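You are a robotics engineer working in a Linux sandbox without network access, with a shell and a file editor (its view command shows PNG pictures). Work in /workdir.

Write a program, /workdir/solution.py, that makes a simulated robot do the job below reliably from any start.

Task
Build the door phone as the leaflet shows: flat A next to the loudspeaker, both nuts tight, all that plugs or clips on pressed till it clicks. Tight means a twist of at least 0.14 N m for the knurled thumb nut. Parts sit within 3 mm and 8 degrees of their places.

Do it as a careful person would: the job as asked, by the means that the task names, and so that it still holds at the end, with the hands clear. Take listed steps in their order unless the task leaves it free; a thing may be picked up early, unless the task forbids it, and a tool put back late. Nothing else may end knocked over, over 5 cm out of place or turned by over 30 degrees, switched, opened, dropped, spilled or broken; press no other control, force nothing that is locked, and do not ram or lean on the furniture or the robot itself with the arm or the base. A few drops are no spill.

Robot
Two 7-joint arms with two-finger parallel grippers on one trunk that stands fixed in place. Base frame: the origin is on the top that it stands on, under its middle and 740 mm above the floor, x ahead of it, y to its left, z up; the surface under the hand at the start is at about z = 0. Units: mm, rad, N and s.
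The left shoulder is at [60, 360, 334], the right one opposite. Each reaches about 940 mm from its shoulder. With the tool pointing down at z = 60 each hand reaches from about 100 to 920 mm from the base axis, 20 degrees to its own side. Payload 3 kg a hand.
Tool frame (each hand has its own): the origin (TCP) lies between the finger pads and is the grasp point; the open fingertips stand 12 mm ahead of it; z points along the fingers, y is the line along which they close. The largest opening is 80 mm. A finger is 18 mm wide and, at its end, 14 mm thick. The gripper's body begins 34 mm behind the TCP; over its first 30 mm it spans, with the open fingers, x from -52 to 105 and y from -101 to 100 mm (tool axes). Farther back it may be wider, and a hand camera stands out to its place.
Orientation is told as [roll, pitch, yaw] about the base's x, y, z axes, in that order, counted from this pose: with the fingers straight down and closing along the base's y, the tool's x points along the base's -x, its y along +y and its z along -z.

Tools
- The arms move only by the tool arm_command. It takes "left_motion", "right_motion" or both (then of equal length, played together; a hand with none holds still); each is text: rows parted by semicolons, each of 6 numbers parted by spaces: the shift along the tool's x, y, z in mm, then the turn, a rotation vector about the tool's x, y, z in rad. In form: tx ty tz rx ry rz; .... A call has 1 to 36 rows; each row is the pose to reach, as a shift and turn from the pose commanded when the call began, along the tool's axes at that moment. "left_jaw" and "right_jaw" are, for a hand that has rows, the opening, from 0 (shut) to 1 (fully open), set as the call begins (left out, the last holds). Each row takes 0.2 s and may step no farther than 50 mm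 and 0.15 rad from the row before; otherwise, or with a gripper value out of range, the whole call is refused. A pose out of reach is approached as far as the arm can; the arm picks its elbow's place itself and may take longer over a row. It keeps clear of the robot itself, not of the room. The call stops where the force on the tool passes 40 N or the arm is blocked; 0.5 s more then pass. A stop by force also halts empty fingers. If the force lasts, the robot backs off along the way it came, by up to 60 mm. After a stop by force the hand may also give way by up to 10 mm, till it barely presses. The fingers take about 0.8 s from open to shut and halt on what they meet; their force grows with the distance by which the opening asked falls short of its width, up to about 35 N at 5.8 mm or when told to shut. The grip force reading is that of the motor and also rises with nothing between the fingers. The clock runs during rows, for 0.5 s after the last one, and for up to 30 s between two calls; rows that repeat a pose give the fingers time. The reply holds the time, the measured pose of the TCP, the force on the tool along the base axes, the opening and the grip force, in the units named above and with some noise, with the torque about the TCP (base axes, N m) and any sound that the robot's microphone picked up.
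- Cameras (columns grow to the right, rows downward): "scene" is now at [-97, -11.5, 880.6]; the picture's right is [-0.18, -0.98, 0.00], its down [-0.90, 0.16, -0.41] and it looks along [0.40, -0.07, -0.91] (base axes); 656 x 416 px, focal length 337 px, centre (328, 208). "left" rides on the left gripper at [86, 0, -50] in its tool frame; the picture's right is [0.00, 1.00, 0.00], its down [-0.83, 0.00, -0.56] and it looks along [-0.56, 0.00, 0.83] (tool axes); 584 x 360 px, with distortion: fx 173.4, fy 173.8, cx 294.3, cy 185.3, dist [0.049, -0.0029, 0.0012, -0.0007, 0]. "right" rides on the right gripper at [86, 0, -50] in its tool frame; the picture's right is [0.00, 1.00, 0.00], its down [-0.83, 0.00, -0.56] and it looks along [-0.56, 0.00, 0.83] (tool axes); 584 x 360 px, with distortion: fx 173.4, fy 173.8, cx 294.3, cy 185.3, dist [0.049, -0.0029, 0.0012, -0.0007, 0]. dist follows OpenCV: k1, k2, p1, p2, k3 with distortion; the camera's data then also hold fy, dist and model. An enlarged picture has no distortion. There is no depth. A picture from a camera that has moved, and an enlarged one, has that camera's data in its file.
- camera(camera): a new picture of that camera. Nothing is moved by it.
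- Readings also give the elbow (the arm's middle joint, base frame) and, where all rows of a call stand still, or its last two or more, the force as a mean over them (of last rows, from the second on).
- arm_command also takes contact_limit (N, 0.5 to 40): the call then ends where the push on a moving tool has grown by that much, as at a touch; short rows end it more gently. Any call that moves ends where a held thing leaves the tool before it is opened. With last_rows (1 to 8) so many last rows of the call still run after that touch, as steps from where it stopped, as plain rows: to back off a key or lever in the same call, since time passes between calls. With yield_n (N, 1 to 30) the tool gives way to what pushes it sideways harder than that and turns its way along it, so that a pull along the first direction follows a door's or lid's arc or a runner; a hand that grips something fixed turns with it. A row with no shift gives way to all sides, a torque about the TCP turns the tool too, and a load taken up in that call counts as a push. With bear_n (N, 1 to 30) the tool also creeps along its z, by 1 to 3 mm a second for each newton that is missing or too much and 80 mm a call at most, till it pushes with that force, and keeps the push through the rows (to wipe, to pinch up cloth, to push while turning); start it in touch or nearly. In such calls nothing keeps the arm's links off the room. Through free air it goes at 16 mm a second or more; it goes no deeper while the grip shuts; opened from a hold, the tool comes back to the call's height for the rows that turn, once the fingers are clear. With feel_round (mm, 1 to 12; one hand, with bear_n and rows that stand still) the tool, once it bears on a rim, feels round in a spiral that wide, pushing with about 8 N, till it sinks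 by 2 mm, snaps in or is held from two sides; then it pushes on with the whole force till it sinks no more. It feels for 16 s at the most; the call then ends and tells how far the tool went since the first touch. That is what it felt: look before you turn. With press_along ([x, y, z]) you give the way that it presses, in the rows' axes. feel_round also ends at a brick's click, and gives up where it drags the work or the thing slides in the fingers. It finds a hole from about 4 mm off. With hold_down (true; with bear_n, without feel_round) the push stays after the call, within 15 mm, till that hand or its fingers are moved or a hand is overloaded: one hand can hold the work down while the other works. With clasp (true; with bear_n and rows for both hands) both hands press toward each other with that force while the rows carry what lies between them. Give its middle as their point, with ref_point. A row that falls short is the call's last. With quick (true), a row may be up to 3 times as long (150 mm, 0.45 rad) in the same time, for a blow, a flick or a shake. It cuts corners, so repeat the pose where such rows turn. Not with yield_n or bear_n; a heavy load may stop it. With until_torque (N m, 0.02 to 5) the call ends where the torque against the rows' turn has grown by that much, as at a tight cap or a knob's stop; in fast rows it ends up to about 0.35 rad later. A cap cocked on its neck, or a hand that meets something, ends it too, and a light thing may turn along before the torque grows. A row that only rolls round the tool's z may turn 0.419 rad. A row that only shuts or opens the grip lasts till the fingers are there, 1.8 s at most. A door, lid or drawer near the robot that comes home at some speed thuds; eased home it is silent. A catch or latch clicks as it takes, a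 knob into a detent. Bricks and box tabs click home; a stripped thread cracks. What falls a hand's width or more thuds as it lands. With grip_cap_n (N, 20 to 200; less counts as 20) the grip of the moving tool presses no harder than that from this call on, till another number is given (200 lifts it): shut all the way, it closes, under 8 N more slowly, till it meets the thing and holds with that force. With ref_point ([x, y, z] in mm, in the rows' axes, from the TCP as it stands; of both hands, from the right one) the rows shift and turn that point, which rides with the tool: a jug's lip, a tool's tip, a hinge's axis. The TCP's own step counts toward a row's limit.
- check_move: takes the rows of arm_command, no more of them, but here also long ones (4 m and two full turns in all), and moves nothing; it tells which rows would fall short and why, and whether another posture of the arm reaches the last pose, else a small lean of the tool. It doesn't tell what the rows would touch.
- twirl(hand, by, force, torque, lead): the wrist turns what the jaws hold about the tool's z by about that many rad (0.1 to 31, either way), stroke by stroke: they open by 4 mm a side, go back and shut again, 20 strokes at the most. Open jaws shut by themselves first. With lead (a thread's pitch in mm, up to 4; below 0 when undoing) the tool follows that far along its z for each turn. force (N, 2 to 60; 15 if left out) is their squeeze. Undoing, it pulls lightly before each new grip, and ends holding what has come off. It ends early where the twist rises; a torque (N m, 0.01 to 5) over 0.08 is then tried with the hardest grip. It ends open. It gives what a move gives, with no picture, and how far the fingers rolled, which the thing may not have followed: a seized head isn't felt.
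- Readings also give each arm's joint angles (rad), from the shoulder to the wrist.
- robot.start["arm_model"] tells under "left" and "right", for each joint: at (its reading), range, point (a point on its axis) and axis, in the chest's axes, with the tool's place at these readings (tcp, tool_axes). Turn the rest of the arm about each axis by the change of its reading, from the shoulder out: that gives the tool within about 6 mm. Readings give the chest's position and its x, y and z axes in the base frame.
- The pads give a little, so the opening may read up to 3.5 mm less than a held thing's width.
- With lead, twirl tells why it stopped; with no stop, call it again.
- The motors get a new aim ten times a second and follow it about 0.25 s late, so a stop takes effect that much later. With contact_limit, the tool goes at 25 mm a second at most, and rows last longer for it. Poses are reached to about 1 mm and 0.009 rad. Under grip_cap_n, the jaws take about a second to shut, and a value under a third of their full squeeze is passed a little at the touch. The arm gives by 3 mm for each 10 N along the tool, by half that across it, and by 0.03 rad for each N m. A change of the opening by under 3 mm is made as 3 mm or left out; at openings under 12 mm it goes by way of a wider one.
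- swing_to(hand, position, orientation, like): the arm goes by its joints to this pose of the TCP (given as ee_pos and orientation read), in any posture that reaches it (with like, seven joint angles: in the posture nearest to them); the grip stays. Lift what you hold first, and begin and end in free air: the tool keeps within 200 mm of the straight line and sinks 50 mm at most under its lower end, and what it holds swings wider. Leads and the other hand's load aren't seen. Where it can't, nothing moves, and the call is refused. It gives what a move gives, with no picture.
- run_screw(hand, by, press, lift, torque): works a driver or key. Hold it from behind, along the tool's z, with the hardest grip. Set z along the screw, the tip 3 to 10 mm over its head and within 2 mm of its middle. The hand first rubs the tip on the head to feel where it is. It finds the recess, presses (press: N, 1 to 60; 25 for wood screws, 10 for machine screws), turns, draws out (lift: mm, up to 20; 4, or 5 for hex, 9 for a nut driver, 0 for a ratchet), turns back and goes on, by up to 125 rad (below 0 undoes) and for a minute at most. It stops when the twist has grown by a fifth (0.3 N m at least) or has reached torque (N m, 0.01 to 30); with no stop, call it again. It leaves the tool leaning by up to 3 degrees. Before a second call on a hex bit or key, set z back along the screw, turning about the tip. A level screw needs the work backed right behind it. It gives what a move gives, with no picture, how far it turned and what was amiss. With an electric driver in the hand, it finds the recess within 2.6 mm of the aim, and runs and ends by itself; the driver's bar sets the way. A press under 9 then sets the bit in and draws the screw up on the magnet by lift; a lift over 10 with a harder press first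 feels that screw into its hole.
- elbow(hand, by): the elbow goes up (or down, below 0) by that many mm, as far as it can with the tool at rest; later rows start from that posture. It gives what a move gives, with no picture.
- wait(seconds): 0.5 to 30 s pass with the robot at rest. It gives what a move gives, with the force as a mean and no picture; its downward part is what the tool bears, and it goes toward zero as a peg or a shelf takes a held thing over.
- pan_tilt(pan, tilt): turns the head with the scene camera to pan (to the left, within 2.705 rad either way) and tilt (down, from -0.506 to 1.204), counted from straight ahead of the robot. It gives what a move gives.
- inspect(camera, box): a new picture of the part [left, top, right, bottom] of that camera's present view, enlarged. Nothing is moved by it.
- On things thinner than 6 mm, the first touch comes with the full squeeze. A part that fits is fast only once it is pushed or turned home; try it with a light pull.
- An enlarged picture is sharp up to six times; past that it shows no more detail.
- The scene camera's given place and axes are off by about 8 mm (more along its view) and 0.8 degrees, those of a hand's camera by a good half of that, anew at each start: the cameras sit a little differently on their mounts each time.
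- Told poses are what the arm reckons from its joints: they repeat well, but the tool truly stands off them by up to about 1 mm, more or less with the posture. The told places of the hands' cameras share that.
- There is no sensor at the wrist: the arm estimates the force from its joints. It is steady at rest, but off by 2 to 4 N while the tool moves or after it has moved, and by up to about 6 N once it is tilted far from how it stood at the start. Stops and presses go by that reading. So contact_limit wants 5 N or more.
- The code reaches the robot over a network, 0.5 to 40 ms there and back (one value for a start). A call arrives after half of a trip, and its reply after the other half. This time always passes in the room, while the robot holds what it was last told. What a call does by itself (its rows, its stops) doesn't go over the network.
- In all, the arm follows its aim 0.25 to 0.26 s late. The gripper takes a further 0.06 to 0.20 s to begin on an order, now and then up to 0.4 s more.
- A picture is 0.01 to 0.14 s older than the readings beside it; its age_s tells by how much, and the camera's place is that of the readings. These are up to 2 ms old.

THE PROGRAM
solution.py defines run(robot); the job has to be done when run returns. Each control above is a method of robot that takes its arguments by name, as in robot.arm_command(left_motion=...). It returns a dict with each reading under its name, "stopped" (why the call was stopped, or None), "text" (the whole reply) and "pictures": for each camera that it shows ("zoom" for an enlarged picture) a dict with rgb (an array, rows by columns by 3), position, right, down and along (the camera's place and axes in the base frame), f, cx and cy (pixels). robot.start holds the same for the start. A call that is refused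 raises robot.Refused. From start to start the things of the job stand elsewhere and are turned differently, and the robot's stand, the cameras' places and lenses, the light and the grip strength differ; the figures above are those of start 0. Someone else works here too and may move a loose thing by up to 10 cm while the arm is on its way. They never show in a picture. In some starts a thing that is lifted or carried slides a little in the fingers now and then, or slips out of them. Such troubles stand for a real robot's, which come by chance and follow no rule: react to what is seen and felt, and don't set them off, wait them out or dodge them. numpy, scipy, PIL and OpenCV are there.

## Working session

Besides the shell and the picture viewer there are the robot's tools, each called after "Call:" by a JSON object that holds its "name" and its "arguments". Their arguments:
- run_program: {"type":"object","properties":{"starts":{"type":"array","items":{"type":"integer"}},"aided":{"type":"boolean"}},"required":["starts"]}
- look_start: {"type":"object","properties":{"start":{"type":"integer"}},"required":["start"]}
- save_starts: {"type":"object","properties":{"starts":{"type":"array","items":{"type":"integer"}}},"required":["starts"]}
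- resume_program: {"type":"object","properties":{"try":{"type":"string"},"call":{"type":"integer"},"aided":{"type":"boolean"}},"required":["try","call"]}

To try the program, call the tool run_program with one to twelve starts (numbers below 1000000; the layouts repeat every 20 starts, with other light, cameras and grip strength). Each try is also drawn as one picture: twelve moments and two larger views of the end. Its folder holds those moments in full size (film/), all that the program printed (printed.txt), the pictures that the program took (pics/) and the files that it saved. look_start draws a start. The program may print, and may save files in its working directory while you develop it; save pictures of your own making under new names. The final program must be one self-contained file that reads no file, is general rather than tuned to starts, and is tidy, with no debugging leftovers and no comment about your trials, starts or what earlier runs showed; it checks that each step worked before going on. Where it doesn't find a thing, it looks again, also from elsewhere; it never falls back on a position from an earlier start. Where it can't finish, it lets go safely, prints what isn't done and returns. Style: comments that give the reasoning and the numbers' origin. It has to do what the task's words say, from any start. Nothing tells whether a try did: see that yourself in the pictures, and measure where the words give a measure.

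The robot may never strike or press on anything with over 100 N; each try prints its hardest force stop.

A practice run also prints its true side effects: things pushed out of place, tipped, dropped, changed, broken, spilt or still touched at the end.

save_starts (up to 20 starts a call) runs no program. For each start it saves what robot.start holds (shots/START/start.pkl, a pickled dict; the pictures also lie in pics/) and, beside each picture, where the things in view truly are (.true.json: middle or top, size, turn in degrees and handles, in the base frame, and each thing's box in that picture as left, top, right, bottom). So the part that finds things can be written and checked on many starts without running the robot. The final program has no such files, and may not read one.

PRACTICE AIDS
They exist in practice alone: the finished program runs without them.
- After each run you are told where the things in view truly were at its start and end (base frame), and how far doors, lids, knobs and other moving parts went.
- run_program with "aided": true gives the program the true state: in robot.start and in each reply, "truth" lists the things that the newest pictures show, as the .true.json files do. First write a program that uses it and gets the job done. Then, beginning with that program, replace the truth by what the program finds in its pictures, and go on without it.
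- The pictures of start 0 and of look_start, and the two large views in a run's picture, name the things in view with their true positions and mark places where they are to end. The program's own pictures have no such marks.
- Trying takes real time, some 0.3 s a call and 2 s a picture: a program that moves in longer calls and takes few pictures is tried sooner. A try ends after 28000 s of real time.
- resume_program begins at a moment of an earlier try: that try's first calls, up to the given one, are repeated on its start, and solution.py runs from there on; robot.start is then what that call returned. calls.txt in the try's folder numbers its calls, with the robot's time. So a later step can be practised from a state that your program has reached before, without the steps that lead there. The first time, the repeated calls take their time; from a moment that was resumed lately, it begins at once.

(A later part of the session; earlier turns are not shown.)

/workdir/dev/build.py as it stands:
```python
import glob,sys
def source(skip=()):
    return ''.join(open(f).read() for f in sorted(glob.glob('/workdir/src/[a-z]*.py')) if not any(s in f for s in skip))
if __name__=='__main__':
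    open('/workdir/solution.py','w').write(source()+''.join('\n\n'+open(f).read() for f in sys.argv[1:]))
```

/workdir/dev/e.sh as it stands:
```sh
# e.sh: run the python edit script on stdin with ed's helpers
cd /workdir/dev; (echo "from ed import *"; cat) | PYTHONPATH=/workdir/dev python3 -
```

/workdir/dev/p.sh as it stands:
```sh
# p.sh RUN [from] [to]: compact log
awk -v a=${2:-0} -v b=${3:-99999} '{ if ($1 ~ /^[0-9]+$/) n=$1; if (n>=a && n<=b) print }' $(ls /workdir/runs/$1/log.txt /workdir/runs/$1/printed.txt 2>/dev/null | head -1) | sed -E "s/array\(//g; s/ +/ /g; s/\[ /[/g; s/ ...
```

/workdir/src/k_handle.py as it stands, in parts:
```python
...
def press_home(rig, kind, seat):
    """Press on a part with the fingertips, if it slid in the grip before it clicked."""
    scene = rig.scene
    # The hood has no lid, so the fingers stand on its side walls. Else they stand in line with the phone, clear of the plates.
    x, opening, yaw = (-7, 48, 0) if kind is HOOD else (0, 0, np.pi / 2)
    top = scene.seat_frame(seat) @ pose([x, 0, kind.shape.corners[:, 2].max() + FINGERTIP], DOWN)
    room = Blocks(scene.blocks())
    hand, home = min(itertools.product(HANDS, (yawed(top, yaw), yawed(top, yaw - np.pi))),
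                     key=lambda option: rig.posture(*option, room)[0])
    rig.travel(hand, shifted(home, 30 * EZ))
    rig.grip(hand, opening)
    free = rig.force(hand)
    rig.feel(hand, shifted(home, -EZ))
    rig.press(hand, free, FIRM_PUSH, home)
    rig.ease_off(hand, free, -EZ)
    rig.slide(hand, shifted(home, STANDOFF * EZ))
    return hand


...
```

```bash
cd /workdir && bash dev/p.sh 038_start57 240 410 | cut -c1-200; cat runs/038_start57/printed.txt | tail -20
```

```text
 242 315 > arm_c l [349.9 22.7 43.] F [-1.1 0.6 0.2] TOUCH
 244 318 pressed 12.0 F [-3.1 2.7 12.2] left -0.4
 245 319 inserted True [0.4 -0.42 -0.28] miss [-0.3 0.1] [0 0.2] [-0.3 -0.8] [0.4 -0.3]
 248 322 chassis [340.53 80.12 8.79] change [0.26 0.2 0.22] 0.93/349
 248 322 SITS True 0.80 [0.77 0.33 0.07] err[-0.3 -0.2 -0.6] tilt 1/0 yaw -90/-90
 248 322 == take bell push (530s)
 252 330 look l True True 0.65 [365.8 -290.9 6.5] moved 0.2 err[-0.2 0.1 0.5] tilt 89/90
 254 332 look l False True 0.65 [365.7 -290.4 6.7] moved 0.6 err[-0.3 0.6 0.7] tilt 89/90
bell push: the left hand didn't get hold of the bell push
 259 340 == take bell push (548s)
 264 350 look l True False 0.65 [365.7 -290.4 6.7] moved 0.0 err[44.7 76.6 -0.3] tilt 89/90
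bell push: the bell push isn't where it seemed to be
 264 350 == take bell push (558s)
 268 358 look l True True 0.62 [399.5 -192.6 15.5] moved 0.4 err[-0.5 0.4 0.5] tilt 89/90
 271 361 look l False True 0.58 [399.9 -192.8 15.5] moved 0.5 err[-0.1 0.2 0.5] tilt 89/90
 274 366 gripped l w11.3/13 open +7.0 lean 0/90 [-8.25 0 6.5]
 277 368 hold 0.88 change [0.32 0.22 -0.06 0 0 0] err[-0.5 0 -0.3] tilt 89/90
 277 368 == hand_over bell push (581s)
 280 372 hold 0.91 change [0.04 0.06 -0.14 0 0 0] err[-0.4 -0.4 -0.2] tilt 51/52
 282 375 hold 0.90 change [-0.06 -0.01 0 0 0 0] err[-0.4 -0.4 -0.2] tilt 51/52
 287 382 gripped r w11.3/13 open +10.0 lean 50/0 [6. 0 31.75]
 291 386 hold 0.76 change [-0.17 -0.23 0.07 0 0 0] err[0.8 -0.7 -0.2] tilt 50/52
 291 386 == seat_part bell push (605s)
 293 389 REFUSED swing r [319. 28. 150] [0.94 0.08 0.04 2.51 -0.01 0.55 1.51] 
 297 396 hold 0.84 change [-0.19 0.26 0.28 0 0 0] err[0.3 -0.1 0] tilt 0/3
 298 396 chassis [341.15 79.75 9.21] change [0.37 0.63 0.42] 0.85/556
 301 399 hold 0.81 change [0.1 -0.2 -0.53 0 0 0] err[0.4 -0.6 -0.7] tilt 0/2
 301 399 chassis [341.4 79.5 8.67] change [0.26 0.25 -0.54] 0.86/394
 304 403 > arm_c r [319.5 27. 52.9] F [1.1 1. -1.4] TOUCH
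 308 408 > arm_c r [320.3 27.1 51.6] F [-1.4 -5.7 21.1] heard: snap
 308 408 pressed 33.0 F [-1.9 -7. 22.5] left 0.1
 309 410 inserted True [0.3 0.33 0.11] miss [-0.1 -0.7] [0.4 0.8] [0.4 -0.1] [-0.5 0.2]
 312 413 chassis [341.05 79.83 9.21] change [-0.33 -0.35 0.54] 0.84/459
 312 413 SITS True 0.75 [-0.12 -0.19 0.74] err[0.1 0.1 0.9] tilt 1/0
 312 413 == take bell push (654s)
 317 419 look r True False 0.62 [503. 3.2 15.5] moved 0.0 err[0 -0.8 0.5] tilt 89/90
bell push: the bell push isn't where it seemed to be
 317 419 == hunt (661s)
 320 423 == take bell push (666s)
 324 429 look r True True 0.69 [503.4 2.6 15.5] moved 0.5 err[0.4 -1.4 0.5] tilt 89/90
 326 431 look r False True 0.68 [503.4 2.6 15.5] moved 0.0 err[0.4 -1.4 0.5] tilt 89/90
 329 436 gripped r w11.3/13 open +12.0 lean 14/105 [10.79 0 19.82]
 332 438 hold 0.86 change [-0.88 0.1 -0.41 0 0 0] err[1. -1.1 -1.1] tilt 90/90
 332 438 == set_down (686s)
 339 449 == take bell push (700s)
 344 457 look r True True 0.56 [411.4 289.8 15.4] moved 1.1 err[1.4 -1.2 0.4] tilt 89/90
 347 461 look r False True 0.56 [411. 289.7 15.3] moved 0.5 err[1. -1.3 0.3] tilt 89/90
 351 467 gripped r w11.3/13 open +12.0 lean 0/90 [8.25 0 6.5]
 354 469 hold 0.80 change [-0.41 0.29 0.25 0 0 0] err[1.8 -0.4 -0.1] tilt 90/90
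 354 469 == hand_over bell push (727s)
 357 477 hold 0.81 change [0.33 -0.1 -0.21 0 0 0] err[0.6 -0.4 0.4] tilt 51/52
 359 479 hold 0.80 change [-0.01 0 0 0 0 0] err[0.7 -0.4 0.4] tilt 51/52
 365 486 gripped l w11.5/13 open +10.0 lean 51/0 [0 0 31.75]
 369 490 hold 0.87 change [-0.86 0.07 0.05 0 0 0] err[-0.3 0.4 -0.3] tilt 51/52
 369 490 == seat_part bell push (759s)
 374 498 hold 0.88 change [0.68 -0.04 0.08 0 0 0] err[-0.5 -0.3 0] tilt 0/2
 375 498 chassis [340.56 80.5 8.85] change [-0.67 -0.5 -0.36] 0.90/449
 378 502 hold 0.83 change [-0.34 0.1 0.23 0 0 0] err[0.2 0.5 0] tilt 0/2
 378 502 chassis [340.55 80.33 9.] change [0.17 -0.01 0.15] 0.86/214
 381 506 > arm_c l [324.2 56.3 52.7] F [-0.7 -0.4 1.2] TOUCH
 384 510 > arm_c l [324. 56.3 51.5] F [-6.4 5.3 19.3] heard: snap
 384 510 pressed 33.0 F [-5.9 4.2 19.] left 0.3
 385 511 inserted True [-0.14 -0.06 0.27] miss [-0.1 0.3] [0 -0.1] [0 0] [0.2 -0.1]
 388 514 chassis [340.67 80.12 8.91] change [0.21 0.13 -0.09] 0.88/332
 388 514 SITS True 0.61 [0.03 0.15 0.6] err[0.6 0.1 0.5] tilt 1/0
 388 514 == hunt (791s)
 404 523 survey: missing [] low []
 404 523 == take bell push (807s)
 409 536 look l True True 0.57 [320.9 -367. 6.6] moved 0.8 err[-0.1 0 -0.4] tilt 89/90
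bell push: the left hand didn't get hold of the bell push
bell push: the bell push isn't where it seemed to be
bell push: the bell push isn't where it seemed to be
The door phone is built.
```

```bash
cd /workdir/dev && cat ov.py && OPENBLAS_NUM_THREADS=1 python3 ov.py 038_start57 317 324
```

```text
# ov.py RUN n n ...: overlay of the state that followed each view
from lib import *
D=load(sys.argv[1]); ns=[int(x) for x in sys.argv[2:] if x.isdigit()]; ims=[]
later=sorted([(v['n']-.5,v['state']) for v in D['views']]+list(D['states'].items()),key=lambda x:x[0])
for n in ns:
    v=D['by'][n]; w=view_of(v); st=next((s for k,s in later if k>=n),v['state']); sc=scene_of(st); items=[(assembly(sc.seated),sc.chassis)]+[(p.kind.shape,p.frame) for p in sc.loose if w.inside(w.project(p.middle),-50)]
    p=part_of(st['held'])
    if p: F=tool_of(v['reading'],p.hand)@inverse(p.hold); items.append((p.kind.shape,F))
    if '-f' in sys.argv: items+=w.screens; w.screens=[]
    ims.append(draw(w,items if '-n' not in sys.argv else [],2))
c=2 if len(ims)<=4 else 3
sheet(ims,c,800 if c==2 else 620)
```

View /workdir/v/a.png

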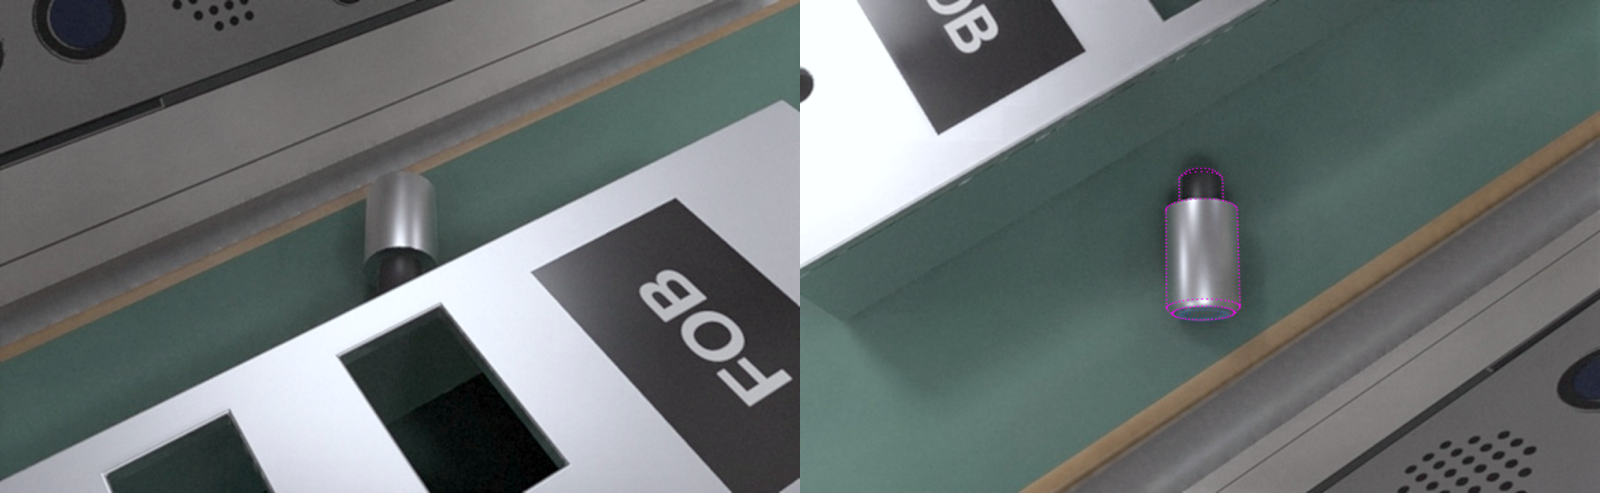

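```bash
cd /workdir && bash dev/e.sh <<'EOF'
sub('src/k_handle.py',("    # The hood has no lid, so the fingers stand on its side walls. Else they stand in line with the phone, clear of the plates.\n","    # The hood has no lid, so the fingers stand on its side walls. Else they line up with the phone, clear of the plates.\n"))
EOF
python3 dev/build.py && python3 dev/unused.py | head -3 && python3 -c "import solution" && tail -3 solution.py && md5sum solution.py
```

```text
123 max line 2659 lines
666 """Three walls 3 mm thick; the side walls slope down toward the open end and have a lead-in below."""
798 CAPTION = Shape([(rect(144, 7, DECAL, (0, -70.5)), "white")], 2)  # the line of print on the board
        print(f"The hands aren't clear: {trouble}.")
    left = [kind.name for kind, _ in STEPS[len(rig.scene.seated):]]
    print("Not built in: " + ", ".join(left) + "." if left else "The door phone is built.")
449c21e0304646b15ed0349cae1873f4  solution.py
```

Call:
{"name": "run_program", "arguments": {"starts": [100,101,102,103,104,105,106,107]}}

```text
start 100: the program ran to its end; ended at 1620 s after 1066 calls; force stops 0; side effects: none; picture: runs/039_start100/film.png
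truly, at the start (base frame, mm): round loudspeaker middle [256.0, 124.0, 17.0], turned 19.0 degrees; red name plate middle [303.0, -411.0, 22.0], turned -109.0 degrees; teal name plate middle [369.0, -93.0, 22.0], turned -175.0 degrees; door phone cover middle [425.0, -70.0, 24.0], turned -90.0 degrees; camera module middle [164.0, 95.0, 15.0], turned 136.0 degrees; fob reader middle [159.0, 175.0, 10.0], turned 102.0 degrees; steel bell push middle [352.0, -262.0, 16.0], turned 127.0 degrees; steel bell push middle [391.0, -353.0, 16.0], turned -91.0 degrees; knurled thumb nut middle [366.0, -192.0, 17.0], turned 179.0 degrees; knurled thumb nut middle [380.0, -313.0, 17.0], turned -34.0 degrees; lens bezel middle [304.0, -495.0, 6.0], turned 120.0 degrees; rain hood middle [383.0, 243.0, 35.0], turned -55.0 degrees; door phone leaflet middle [583.0, -70.0, 133.0], turned -90.0 degrees; green job board middle [340.0, -70.0, 9.0], turned -90.0 degrees; door phone chassis middle [290.0, -70.0, 30.0], turned -90.0 degrees
truly, at the end (base frame, mm): round loudspeaker middle [290.0, -23.0, 27.0], turned 4.0 degrees; red name plate middle [299.0, -63.0, 33.0], turned -90.0 degrees; yellow name plate middle [300.0, -94.0, 33.0], turned -90.0 degrees; teal name plate middle [300.0, -126.0, 33.0], turned -90.0 degrees; door phone cover middle [446.0, 25.0, 24.0], turned -90.0 degrees; camera module middle [290.0, 20.0, 35.0], turned -90.0 degrees; fob reader middle [291.0, -162.0, 30.0], turned -90.0 degrees; steel bell push middle [275.0, -94.0, 33.0], turned -17.0 degrees; steel bell push middle [275.0, -62.0, 33.0], turned -30.0 degrees; steel bell push middle [275.0, -126.0, 33.0], turned -136.0 degrees; knurled thumb nut middle [366.0, -192.0, 17.0], turned 179.0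 degrees; knurled thumb nut middle [380.0, -313.0, 17.0], turned -34.0 degrees; lens bezel middle [304.0, -495.0, 6.0], turned 120.0 degrees; rain hood middle [383.0, 243.0, 35.0], turned -55.0 degrees
cover: the cover isn't where it seemed to be
Stopped: gave up on the cover.
Not built in: cover, thumb nut, thumb nut, lens bezel, rain hood.

start 101: the program ran to its end; ended at 1212 s after 614 calls; force stops 0; side effects: none; picture: runs/039_start101/film.png
truly, at the start (base frame, mm): round loudspeaker middle [320.0, 270.0, 17.0], turned -90.0 degrees; red name plate middle [336.0, -202.0, 22.0], turned -28.0 degrees; yellow name plate middle [427.0, -336.0, 13.0], turned 26.0 degrees; teal name plate middle [455.0, -83.0, 22.0], turned 127.0 degrees; door phone cover middle [475.0, 80.0, 24.0], turned -90.0 degrees; camera module middle [222.0, 193.0, 15.0], turned 39.0 degrees; fob reader middle [213.0, 269.0, 10.0], turned 74.0 degrees; knurled thumb nut middle [414.0, -4.0, 17.0], turned -54.0 degrees; knurled thumb nut middle [435.0, -180.0, 17.0], turned -90.0 degrees; lens bezel middle [334.0, -279.0, 15.0], turned -150.0 degrees; rain hood middle [524.0, 363.0, 33.0], turned -89.0 degrees; door phone leaflet middle [633.0, 80.0, 133.0], turned -90.0 degrees; green job board middle [390.0, 80.0, 9.0], turned -90.0 degrees; orange t-shirt middle [461.0, 569.0, 46.0], its own corners (two of the hem, then the upper outer ends) [[505.0, 668.0, 2.0], [485.0, 635.0, 1.0], [421.0, 665.0, 30.0], [436.0, 666.0, 4.0]], the middle of its top edge [439.0, 510.0, 78.0], 12% lying open; door phone chassis middle [340.0, 80.0, 30.0], turned -90.0 degrees
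truly, at the end (base frame, mm): red name plate middle [350.0, 89.0, 33.0], turned -90.0 degrees; yellow name plate middle [350.0, 57.0, 33.0], turned -90.0 degrees; teal name plate middle [350.0, 25.0, 33.0], turned -90.0 degrees; door phone cover middle [341.0, 81.0, 28.0], turned -90.0 degrees; steel bell push middle [326.0, 25.0, 33.0], turned -16.0 degrees; steel bell push middle [326.0, 89.0, 33.0], turned -179.0 degrees; steel bell push middle [326.0, 57.0, 33.0], turned 126.0 degrees; knurled thumb nut middle [341.0, -41.0, 50.0], turned 114.0 degrees; knurled thumb nut middle [341.0, 203.0, 50.0], turned 54.0 degrees; lens bezel middle [341.0, 171.0, 49.0], turned -105.0 degrees; rain hood middle [341.0, 190.0, 39.0], turned -90.0 degrees
camera module: the camera module isn't where it seemed to be
rain hood: the rain hood slipped out of the fingers
The door phone is built.

start 102: the program ran to its end; ended at 1141 s after 582 calls; force stops 0; side effects: none; picture: runs/039_start102/film.png
truly, at the start (base frame, mm): round loudspeaker middle [298.0, 78.0, 17.0], turned 97.0 degrees; red name plate middle [358.0, -526.0, 13.0], turned 70.0 degrees; yellow name plate middle [312.0, -467.0, 22.0], turned 40.0 degrees; teal name plate middle [255.0, -310.0, 23.0], turned -90.0 degrees; door phone cover middle [408.0, -88.0, 24.0], turned -97.0 degrees; camera module middle [213.0, 101.0, 24.0], turned 31.0 degrees; fob reader middle [212.0, -46.0, 19.0], turned -44.0 degrees; steel bell push middle [268.0, -339.0, 16.0], turned 94.0 degrees; steel bell push middle [372.0, -405.0, 16.0], turned -68.0 degrees; knurled thumb nut middle [419.0, -282.0, 17.0], turned -178.0 degrees; knurled thumb nut middle [353.0, -360.0, 17.0], turned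 -92.0 degrees; lens bezel middle [255.0, -536.0, 6.0], turned 62.0 degrees; rain hood middle [357.0, 200.0, 35.0], turned 22.0 degrees; door phone leaflet middle [583.0, -120.0, 133.0], turned -90.0 degrees; green job board middle [340.0, -120.0, 9.0], turned -90.0 degrees; door phone chassis middle [290.0, -120.0, 30.0], turned -90.0 degrees
truly, at the end (base frame, mm): red name plate middle [298.0, -111.0, 33.0], turned -90.0 degrees; yellow name plate middle [298.0, -143.0, 33.0], turned -90.0 degrees; teal name plate middle [298.0, -175.0, 33.0], turned -90.0 degrees; door phone cover middle [289.0, -119.0, 28.0], turned -90.0 degrees; steel bell push middle [274.0, -143.0, 33.0], turned -106.0 degrees; steel bell push middle [274.0, -175.0, 33.0], turned -15.0 degrees; steel bell push middle [274.0, -111.0, 33.0], turned -16.0 degrees; knurled thumb nut middle [289.0, -241.0, 50.0], turned 153.0 degrees; knurled thumb nut middle [289.0, 3.0, 50.0], turned -29.0 degrees; lens bezel middle [289.0, -29.0, 49.0], turned -178.0 degrees; rain hood middle [289.0, -10.0, 39.0], turned -90.0 degrees
cover: the cover didn't go in
The door phone is built.

start 103: the program ran to its end; ended at 449 s after 313 calls; force stops 0; side effects: slim push is still touched; picture: runs/039_start103/film.png
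truly, at the start (base frame, mm): round loudspeaker middle [362.0, 66.0, 17.0], turned -93.0 degrees; red name plate middle [301.0, -347.0, 22.0], turned -143.0 degrees; yellow name plate middle [251.0, -409.0, 22.0], turned -11.0 degrees; teal name plate middle [329.0, -240.0, 22.0], turned -129.0 degrees; door phone cover middle [425.0, -70.0, 24.0], turned -90.0 degrees; camera module middle [179.0, 161.0, 15.0], turned 9.0 degrees; fob reader middle [192.0, 107.0, 13.0], turned 169.0 degrees; steel bell push middle [367.0, -128.0, 15.0], turned 161.0 degrees; steel bell push middle [353.0, -346.0, 15.0], turned 165.0 degrees; steel bell push middle [316.0, -416.0, 15.0], turned 160.0 degrees; knurled thumb nut middle [435.0, -240.0, 17.0], turned 155.0 degrees; knurled thumb nut middle [392.0, -344.0, 17.0], turned -173.0 degrees; lens bezel middle [360.0, -478.0, 6.0], turned -89.0 degrees; rain hood middle [435.0, 206.0, 35.0], turned 79.0 degrees; door phone leaflet middle [583.0, -70.0, 133.0], turned -90.0 degrees; green job board middle [340.0, -70.0, 9.0], turned -90.0 degrees
truly, at the end (base frame, mm): round loudspeaker middle [290.0, -23.0, 27.0], turned -93.0 degrees; red name plate middle [299.0, -62.0, 33.0], turned -90.0 degrees; yellow name plate middle [299.0, -95.0, 33.0], turned -90.0 degrees; teal name plate middle [300.0, -127.0, 33.0], turned -90.0 degrees; door phone cover middle [425.0, -70.0, 24.0], turned -90.0 degrees; camera module middle [290.0, 21.0, 36.0], turned -90.0 degrees; fob reader middle [290.0, -163.0, 30.0], turned -90.0 degrees; steel bell push middle [323.0, 27.0, 155.0], turned -88.0 degrees; steel bell push middle [353.0, -346.0, 15.0], turned 165.0 degrees; steel bell push middle [317.0, -416.0, 15.0], turned 160.0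 degrees; knurled thumb nut middle [435.0, -240.0, 17.0], turned 155.0 degrees; knurled thumb nut middle [392.0, -344.0, 17.0], turned -173.0 degrees; lens bezel middle [360.0, -478.0, 6.0], turned -89.0 degrees; rain hood middle [435.0, 206.0, 35.0], turned 79.0 degrees; door phone chassis middle [290.0, -71.0, 30.0], turned -90.0 degrees; green job board middle [340.0, -70.0, 9.0], turned -90.0 degrees
bell push: the right arm finds no way to [ 360. -400.  600.]
bell push: the right arm finds no way to [ 360. -400.  600.]
bell push: the right arm finds no way to [ 360. -400.  600.]
bell push: there is no place to put the bell push
bell push: there is no place to put the bell push
bell push: there is no place to put the bell push
bell push: there is no place to put the bell push
bell push: there is no place to put the bell push
bell push: there is no place to put the bell push
bell push: there is no place to put the bell push
bell push: there is no place to put the bell push
bell push: there is no place to put the bell push
bell push: there is no place to put the bell push
bell push: there is no place to put the bell push
bell push: there is no place to put the bell push
bell push: there is no place to put the bell push
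bell push: there is no place to put the bell push
bell push: there is no place to put the bell push
bell push: there is no place to put the bell push
bell push: there is no place to put the bell push
Stopped: gave up on the bell push.
The hands aren't clear: there is no place to put the bell push.
Not built in: bell push, bell push, bell push, cover, thumb nut, thumb nut, lens bezel, rain hood.

start 104: the program ran to its end; ended at 1210 s after 637 calls; force stops 1, the hardest at 40 N; side effects: none; picture: runs/039_start104/film.png
truly, at the start (base frame, mm): round loudspeaker middle [395.0, 110.0, 17.0], turned -96.0 degrees; red name plate middle [336.0, -355.0, 22.0], turned 174.0 degrees; yellow name plate middle [423.0, -475.0, 13.0], turned -79.0 degrees; teal name plate middle [491.0, -241.0, 22.0], turned 68.0 degrees; door phone cover middle [475.0, -70.0, 24.0], turned -90.0 degrees; camera module middle [340.0, 217.0, 24.0], turned -18.0 degrees; fob reader middle [257.0, 51.0, 19.0], turned -89.0 degrees; steel bell push middle [404.0, -245.0, 15.0], turned 123.0 degrees; steel bell push middle [314.0, -424.0, 15.0], turned 40.0 degrees; steel bell push middle [433.0, -419.0, 15.0], turned -166.0 degrees; knurled thumb nut middle [414.0, -185.0, 17.0], turned -149.0 degrees; knurled thumb nut middle [418.0, -314.0, 17.0], turned -115.0 degrees; lens bezel middle [292.0, -474.0, 6.0], turned -146.0 degrees; rain hood middle [439.0, 208.0, 35.0], turned -144.0 degrees; door phone leaflet middle [633.0, -57.0, 133.0], turned -90.0 degrees; green job board middle [390.0, -70.0, 9.0], turned -90.0 degrees
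truly, at the end (base frame, mm): red name plate middle [350.0, -61.0, 33.0], turned -90.0 degrees; yellow name plate middle [350.0, -93.0, 33.0], turned -91.0 degrees; teal name plate middle [349.0, -125.0, 33.0], turned -90.0 degrees; door phone cover middle [341.0, -69.0, 28.0], turned -90.0 degrees; steel bell push middle [325.0, -125.0, 33.0], turned -45.0 degrees; steel bell push middle [325.0, -61.0, 33.0], turned -44.0 degrees; steel bell push middle [325.0, -93.0, 33.0], turned 165.0 degrees; knurled thumb nut middle [341.0, -191.0, 50.0], turned 135.0 degrees; knurled thumb nut middle [341.0, 53.0, 50.0], turned 6.0 degrees; lens bezel middle [341.0, 21.0, 49.0], turned -71.0 degrees; rain hood middle [341.0, 40.0, 39.0], turned -90.0 degrees
camera module: the camera module isn't where it seemed to be
The door phone is built.

start 105: the program ran to its end; ended at 1170 s after 599 calls; force stops 0; side effects: none; picture: runs/039_start105/film.png
truly, at the start (base frame, mm): round loudspeaker middle [320.0, 170.0, 17.0], turned -90.0 degrees; red name plate middle [340.0, -406.0, 7.0], turned -109.0 degrees; yellow name plate middle [288.0, -358.0, 22.0], turned -95.0 degrees; teal name plate middle [392.0, -200.0, 22.0], turned 41.0 degrees; door phone cover middle [475.0, -20.0, 24.0], turned -90.0 degrees; camera module middle [213.0, 31.0, 15.0], turned 21.0 degrees; fob reader middle [244.0, 116.0, 14.0], turned -111.0 degrees; steel bell push middle [413.0, -60.0, 16.0], turned 132.0 degrees; steel bell push middle [383.0, -431.0, 7.0], turned -176.0 degrees; steel bell push middle [302.0, -284.0, 15.0], turned 99.0 degrees; knurled thumb nut middle [404.0, -154.0, 17.0], turned 146.0 degrees; knurled thumb nut middle [414.0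, -270.0, 17.0], turned -113.0 degrees; lens bezel middle [289.0, -431.0, 6.0], turned 110.0 degrees; rain hood middle [451.0, 255.0, 35.0], turned -172.0 degrees; door phone leaflet middle [633.0, -20.0, 133.0], turned -90.0 degrees; green job board middle [390.0, -20.0, 9.0], turned -90.0 degrees
truly, at the end (base frame, mm): red name plate middle [348.0, -11.0, 33.0], turned -90.0 degrees; yellow name plate middle [348.0, -43.0, 33.0], turned -91.0 degrees; teal name plate middle [348.0, -75.0, 33.0], turned -90.0 degrees; door phone cover middle [340.0, -19.0, 28.0], turned -90.0 degrees; steel bell push middle [324.0, -75.0, 33.0], turned -45.0 degrees; steel bell push middle [324.0, -11.0, 33.0], turned 168.0 degrees; knurled thumb nut middle [340.0, -141.0, 50.0], turned -40.0 degrees; knurled thumb nut middle [340.0, 103.0, 50.0], turned -89.0 degrees; lens bezel middle [340.0, 71.0, 49.0], turned -26.0 degrees; rain hood middle [340.0, 90.0, 39.0], turned -90.0 degrees
The door phone is built.

start 106: the program ran to its end; ended at 121 s after 69 calls; force stops 0; side effects: slim camera is still touched; picture: runs/039_start106/film.png
truly, at the start (base frame, mm): round loudspeaker middle [312.0, 256.0, 17.0], turned -173.0 degrees; red name plate middle [408.0, -333.0, 13.0], turned 90.0 degrees; yellow name plate middle [423.0, -298.0, 13.0], turned 160.0 degrees; teal name plate middle [412.0, -44.0, 22.0], turned -94.0 degrees; door phone cover middle [475.0, 80.0, 24.0], turned -90.0 degrees; camera module middle [239.0, 341.0, 17.0], turned -82.0 degrees; fob reader middle [212.0, 181.0, 10.0], turned -153.0 degrees; steel bell push middle [402.0, 142.0, 16.0], turned 133.0 degrees; steel bell push middle [277.0, -334.0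, 7.0], turned 43.0 degrees; steel bell push middle [292.0, -247.0, 16.0], turned 136.0 degrees; knurled thumb nut middle [464.0, -100.0, 17.0], turned 145.0 degrees; knurled thumb nut middle [449.0, -173.0, 17.0], turned -147.0 degrees; lens bezel middle [333.0, -241.0, 15.0], turned -13.0 degrees; rain hood middle [438.0, 386.0, 35.0], turned -157.0 degrees; door phone leaflet middle [633.0, 80.0, 133.0], turned -90.0 degrees; orange t-shirt middle [461.0, 569.0, 46.0], its own corners (two of the hem, then the upper outer ends) [[505.0, 668.0, 2.0], [485.0, 635.0, 1.0], [421.0, 665.0, 30.0], [436.0, 666.0, 4.0]], the middle of its top edge [439.0, 510.0, 78.0], 12% lying open
truly, at the end (base frame, mm): round loudspeaker middle [312.0, 256.0, 17.0], turned -173.0 degrees; red name plate middle [408.0, -333.0, 13.0], turned 90.0 degrees; yellow name plate middle [423.0, -298.0, 13.0], turned 160.0 degrees; teal name plate middle [412.0, -44.0, 22.0], turned -94.0 degrees; door phone cover middle [475.0, 80.0, 24.0], turned -90.0 degrees; camera module middle [251.0, 342.0, 141.0], turned -83.0 degrees; fob reader middle [212.0, 181.0, 10.0], turned -153.0 degrees; steel bell push middle [402.0, 142.0, 16.0], turned 138.0 degrees; steel bell push middle [277.0, -334.0, 7.0], turned 43.0 degrees; steel bell push middle [292.0, -247.0, 16.0], turned 135.0 degrees; knurled thumb nut middle [464.0, -100.0, 17.0], turned 145.0 degrees; knurled thumb nut middle [449.0, -173.0, 17.0], turned -147.0 degrees; lens bezel middle [333.0, -241.0, 15.0], turned -13.0 degrees; rain hood middle [438.0, 386.0, 35.0], turned -157.0 degrees; door phone chassis middle [340.0, 80.0, 30.0], turned -90.0 degrees; orange t-shirt middle [461.0, 569.0, 46.0], its own corners (two of the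 hem, then the upper outer ends) [[505.0, 668.0, 2.0], [485.0, 635.0, 1.0], [421.0, 665.0, 30.0], [436.0, 666.0, 4.0]], the middle of its top edge [439.0, 510.0, 78.0], 12% lying open
camera module: the right arm finds no way to [ 484. -220.   62.]
camera module: the right arm finds no way to [ 484. -220.   62.]
camera module: the right arm finds no way to [ 484. -220.   62.]
camera module: the right arm finds no way to [ 484. -220.   62.]
camera module: the right arm finds no way to [ 484. -220.   62.]
camera module: the right arm finds no way to [ 484. -220.   62.]
camera module: the right arm finds no way to [ 484. -220.   62.]
camera module: the right arm finds no way to [ 484. -220.   62.]
camera module: the right arm finds no way to [ 484. -220.   62.]
camera module: the right arm finds no way to [ 484. -220.   62.]
camera module: the right arm finds no way to [ 484. -220.   62.]
camera module: the right arm finds no way to [ 484. -220.   62.]
camera module: the right arm finds no way to [ 484. -220.   62.]
camera module: the right arm finds no way to [ 484. -220.   62.]
camera module: the right arm finds no way to [ 484. -220.   62.]
camera module: the right arm finds no way to [ 484. -220.   62.]
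camera module: the right arm finds no way to [ 484. -220.   62.]
camera module: the right arm finds no way to [ 484. -220.   62.]
camera module: the right arm finds no way to [ 484. -220.   62.]
camera module: the right arm finds no way to [ 484. -220.   62.]
Stopped: gave up on the camera module.
The hands aren't clear: the right arm finds no way to [ 484. -220.   62.].
Not built in: camera module, loudspeaker, fob reader, name plate A, name plate B, name plate C, bell push, bell push, bell push, cover, thumb nut, thumb nut, lens bezel, rain hood.

start 107: the program ran to its end; ended at 1359 s after 736 calls; force stops 0; side effects: none; picture: runs/039_start107/film.png
truly, at the start (base frame, mm): round loudspeaker middle [320.0, 270.0, 17.0], turned -90.0 degrees; red name plate middle [374.0, -309.0, 7.0], turned 55.0 degrees; yellow name plate middle [331.0, -301.0, 13.0], turned -82.0 degrees; teal name plate middle [305.0, -110.0, 23.0], turned -90.0 degrees; door phone cover middle [475.0, 80.0, 24.0], turned -90.0 degrees; camera module middle [212.0, 284.0, 15.0], turned -128.0 degrees; fob reader middle [216.0, 111.0, 10.0], turned 49.0 degrees; steel bell push middle [478.0, -85.0, 15.0], turned 103.0 degrees; steel bell push middle [439.0, -180.0, 15.0], turned -145.0 degrees; knurled thumb nut middle [440.0, -93.0, 17.0], turned 28.0 degrees; knurled thumb nut middle [405.0, -160.0, 17.0], turned -166.0 degrees; lens bezel middle [438.0, -323.0, 6.0], turned 121.0 degrees; rain hood middle [468.0, 312.0, 35.0], turned -23.0 degrees; door phone leaflet middle [633.0, 80.0, 133.0], turned -90.0 degrees; green job board middle [390.0, 80.0, 9.0], turned -90.0 degrees; door phone chassis middle [340.0, 80.0, 30.0], turned -90.0 degrees
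truly, at the end (base frame, mm): red name plate middle [349.0, 89.0, 33.0], turned -90.0 degrees; yellow name plate middle [349.0, 57.0, 33.0], turned -90.0 degrees; teal name plate middle [349.0, 25.0, 33.0], turned -90.0 degrees; door phone cover middle [340.0, 81.0, 28.0], turned -90.0 degrees; steel bell push middle [324.0, 25.0, 33.0], turned 165.0 degrees; steel bell push middle [324.0, 57.0, 33.0], turned -105.0 degrees; steel bell push middle [325.0, 89.0, 33.0], turned 165.0 degrees; knurled thumb nut middle [340.0, -41.0, 50.0], turned -141.0 degrees; knurled thumb nut middle [341.0, 203.0, 50.0], turned -172.0 degrees; lens bezel middle [341.0, 171.0, 49.0], turned -164.0 degrees; rain hood middle [341.0, 190.0, 39.0], turned -90.0 degrees
cover: the cover didn't go in
cover: the cover didn't go in
cover: the cover didn't go in
The door phone is built.
```

```bash
cd /workdir; ls runs/039_start106 runs/039_start106/pics | head -60; tail -15 runs/039_start106/calls.txt | cut -c1-330
```

```text
runs/039_start106:
calls.txt
film
film.png
pics
printed.txt
solution.py

runs/039_start106/pics:
000_left.json
000_left.png
000_right.json
000_right.png
000_scene.json
000_scene.png
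003_zoom.json
003_zoom.png
004_zoom.json
004_zoom.png
007_zoom.json
007_zoom.png
012_zoom.json
012_zoom.png
017_zoom.json
017_zoom.png
020_zoom.json
020_zoom.png
024_zoom.json
024_zoom.png
027_zoom.json
027_zoom.png
028_zoom.json
028_zoom.png
029_zoom.json
029_zoom.png
030_zoom.json
030_zoom.png
031_zoom.json
031_zoom.png
032_zoom.json
032_zoom.png
033_zoom.json
033_zoom.png
037_zoom.json
037_zoom.png
042_zoom.json
042_zoom.png
047_zoom.json
047_zoom.png
051_zoom.json
051_zoom.png
054_zoom.json
054_zoom.png
058_zoom.json
058_zoom.png
059_zoom.json
059_zoom.png
060_zoom.json
060_zoom.png
061_zoom.json
55 73.4 s inspect
56 106.8 s swing_to
57 107.5 s arm_command
58 108.2 s arm_command
59 108.2 s inspect
60 111.2 s arm_command
61 111.8 s arm_command
62 111.8 s inspect
63 112.6 s arm_command
64 115.9 s arm_command
65 117.4 s arm_command
66 118.5 s arm_command
67 119.5 s arm_command
68 119.5 s inspect
69 120.9 s arm_command
```

```bash
cd /workdir && tail -32 runs/039_start103/calls.txt | cut -c1-300
```

```text
276 405.9 s arm_command
277 407.2 s arm_command
278 408.5 s arm_command
279 413.5 s arm_command
280 414.5 s swing_to
281 415.3 s arm_command
282 415.3 s inspect
283 418.3 s arm_command
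284 419.1 s arm_command
285 419.1 s inspect
286 419.9 s arm_command
287 420.7 s arm_command
288 424.0 s arm_command
289 425.3 s arm_command
290 426.4 s arm_command
291 427.4 s arm_command
292 427.4 s inspect
293 429.6 s arm_command
294 431.2 s swing_to
295 432.7 s swing_to
296 434.2 s swing_to
297 434.2 s inspect
298 437.3 s swing_to
299 437.3 s inspect
300 438.4 s arm_command
301 438.4 s inspect
302 439.2 s arm_command
303 442.5 s arm_command
304 444.0 s arm_command
305 445.4 s arm_command
306 449.2 s arm_command
307 449.2 s inspect
```

```bash
cd /workdir && sed -n '470,560p' runs/039_start100/calls.txt | cut -c1-170
```

```text
470 698.1 s inspect
471 699.9 s arm_command
472 703.0 s swing_to
473 705.5 s swing_to
474 706.4 s arm_command
475 707.6 s arm_command
476 711.1 s arm_command
477 713.3 s arm_command
478 714.6 s arm_command
479 715.6 s arm_command
480 717.8 s swing_to
481 717.8 s inspect
482 720.1 s swing_to
483 720.8 s arm_command
484 720.8 s inspect
485 722.5 s arm_command
486 725.2 s swing_to
487 728.0 s swing_to
488 729.0 s arm_command
489 730.1 s arm_command
490 733.9 s arm_command
491 736.2 s arm_command
492 737.5 s arm_command
493 738.6 s arm_command
494 740.7 s swing_to
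495 740.7 s inspect
496 743.1 s swing_to
497 743.8 s arm_command
498 744.5 s arm_command
499 744.6 s inspect
500 746.4 s arm_command
501 748.5 s swing_to
502 749.6 s arm_command
503 750.7 s arm_command
504 754.4 s arm_command
505 756.8 s arm_command
506 758.1 s arm_command
507 759.0 s arm_command
508 761.1 s swing_to
509 761.1 s inspect
510 764.9 s swing_to
511 764.9 s inspect
512 764.9 s inspect
513 765.0 s inspect
514 765.0 s inspect
515 765.0 s inspect
516 765.1 s inspect
517 767.8 s swing_to
518 769.5 s swing_to
519 769.5 s inspect
520 769.6 s inspect
521 769.6 s inspect
522 769.6 s inspect
523 769.7 s inspect
524 769.7 s inspect
525 782.2 s swing_to
526 782.9 s arm_command
527 782.9 s inspect
528 784.8 s arm_command
529 787.2 s swing_to
530 789.7 s swing_to
531 790.6 s arm_command
532 791.8 s arm_command
533 795.5 s arm_command
534 796.8 s arm_command
535 798.1 s arm_command
536 799.0 s arm_command
537 801.4 s swing_to
538 801.4 s inspect
539 803.8 s swing_to
540 804.5 s arm_command
541 804.5 s inspect
542 806.3 s arm_command
543 808.0 s swing_to
544 809.1 s arm_command
545 810.2 s arm_command
546 813.7 s arm_command
547 816.0 s arm_command
548 817.3 s arm_command
549 818.4 s arm_command
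550 820.5 s swing_to
551 820.5 s inspect
552 822.8 s swing_to
553 823.5 s arm_command
554 823.6 s inspect
555 825.4 s arm_command
556 828.1 s swing_to
557 831.0 s swing_to
558 831.9 s arm_command
559 832.6 s arm_command
560 833.7 s arm_command
```

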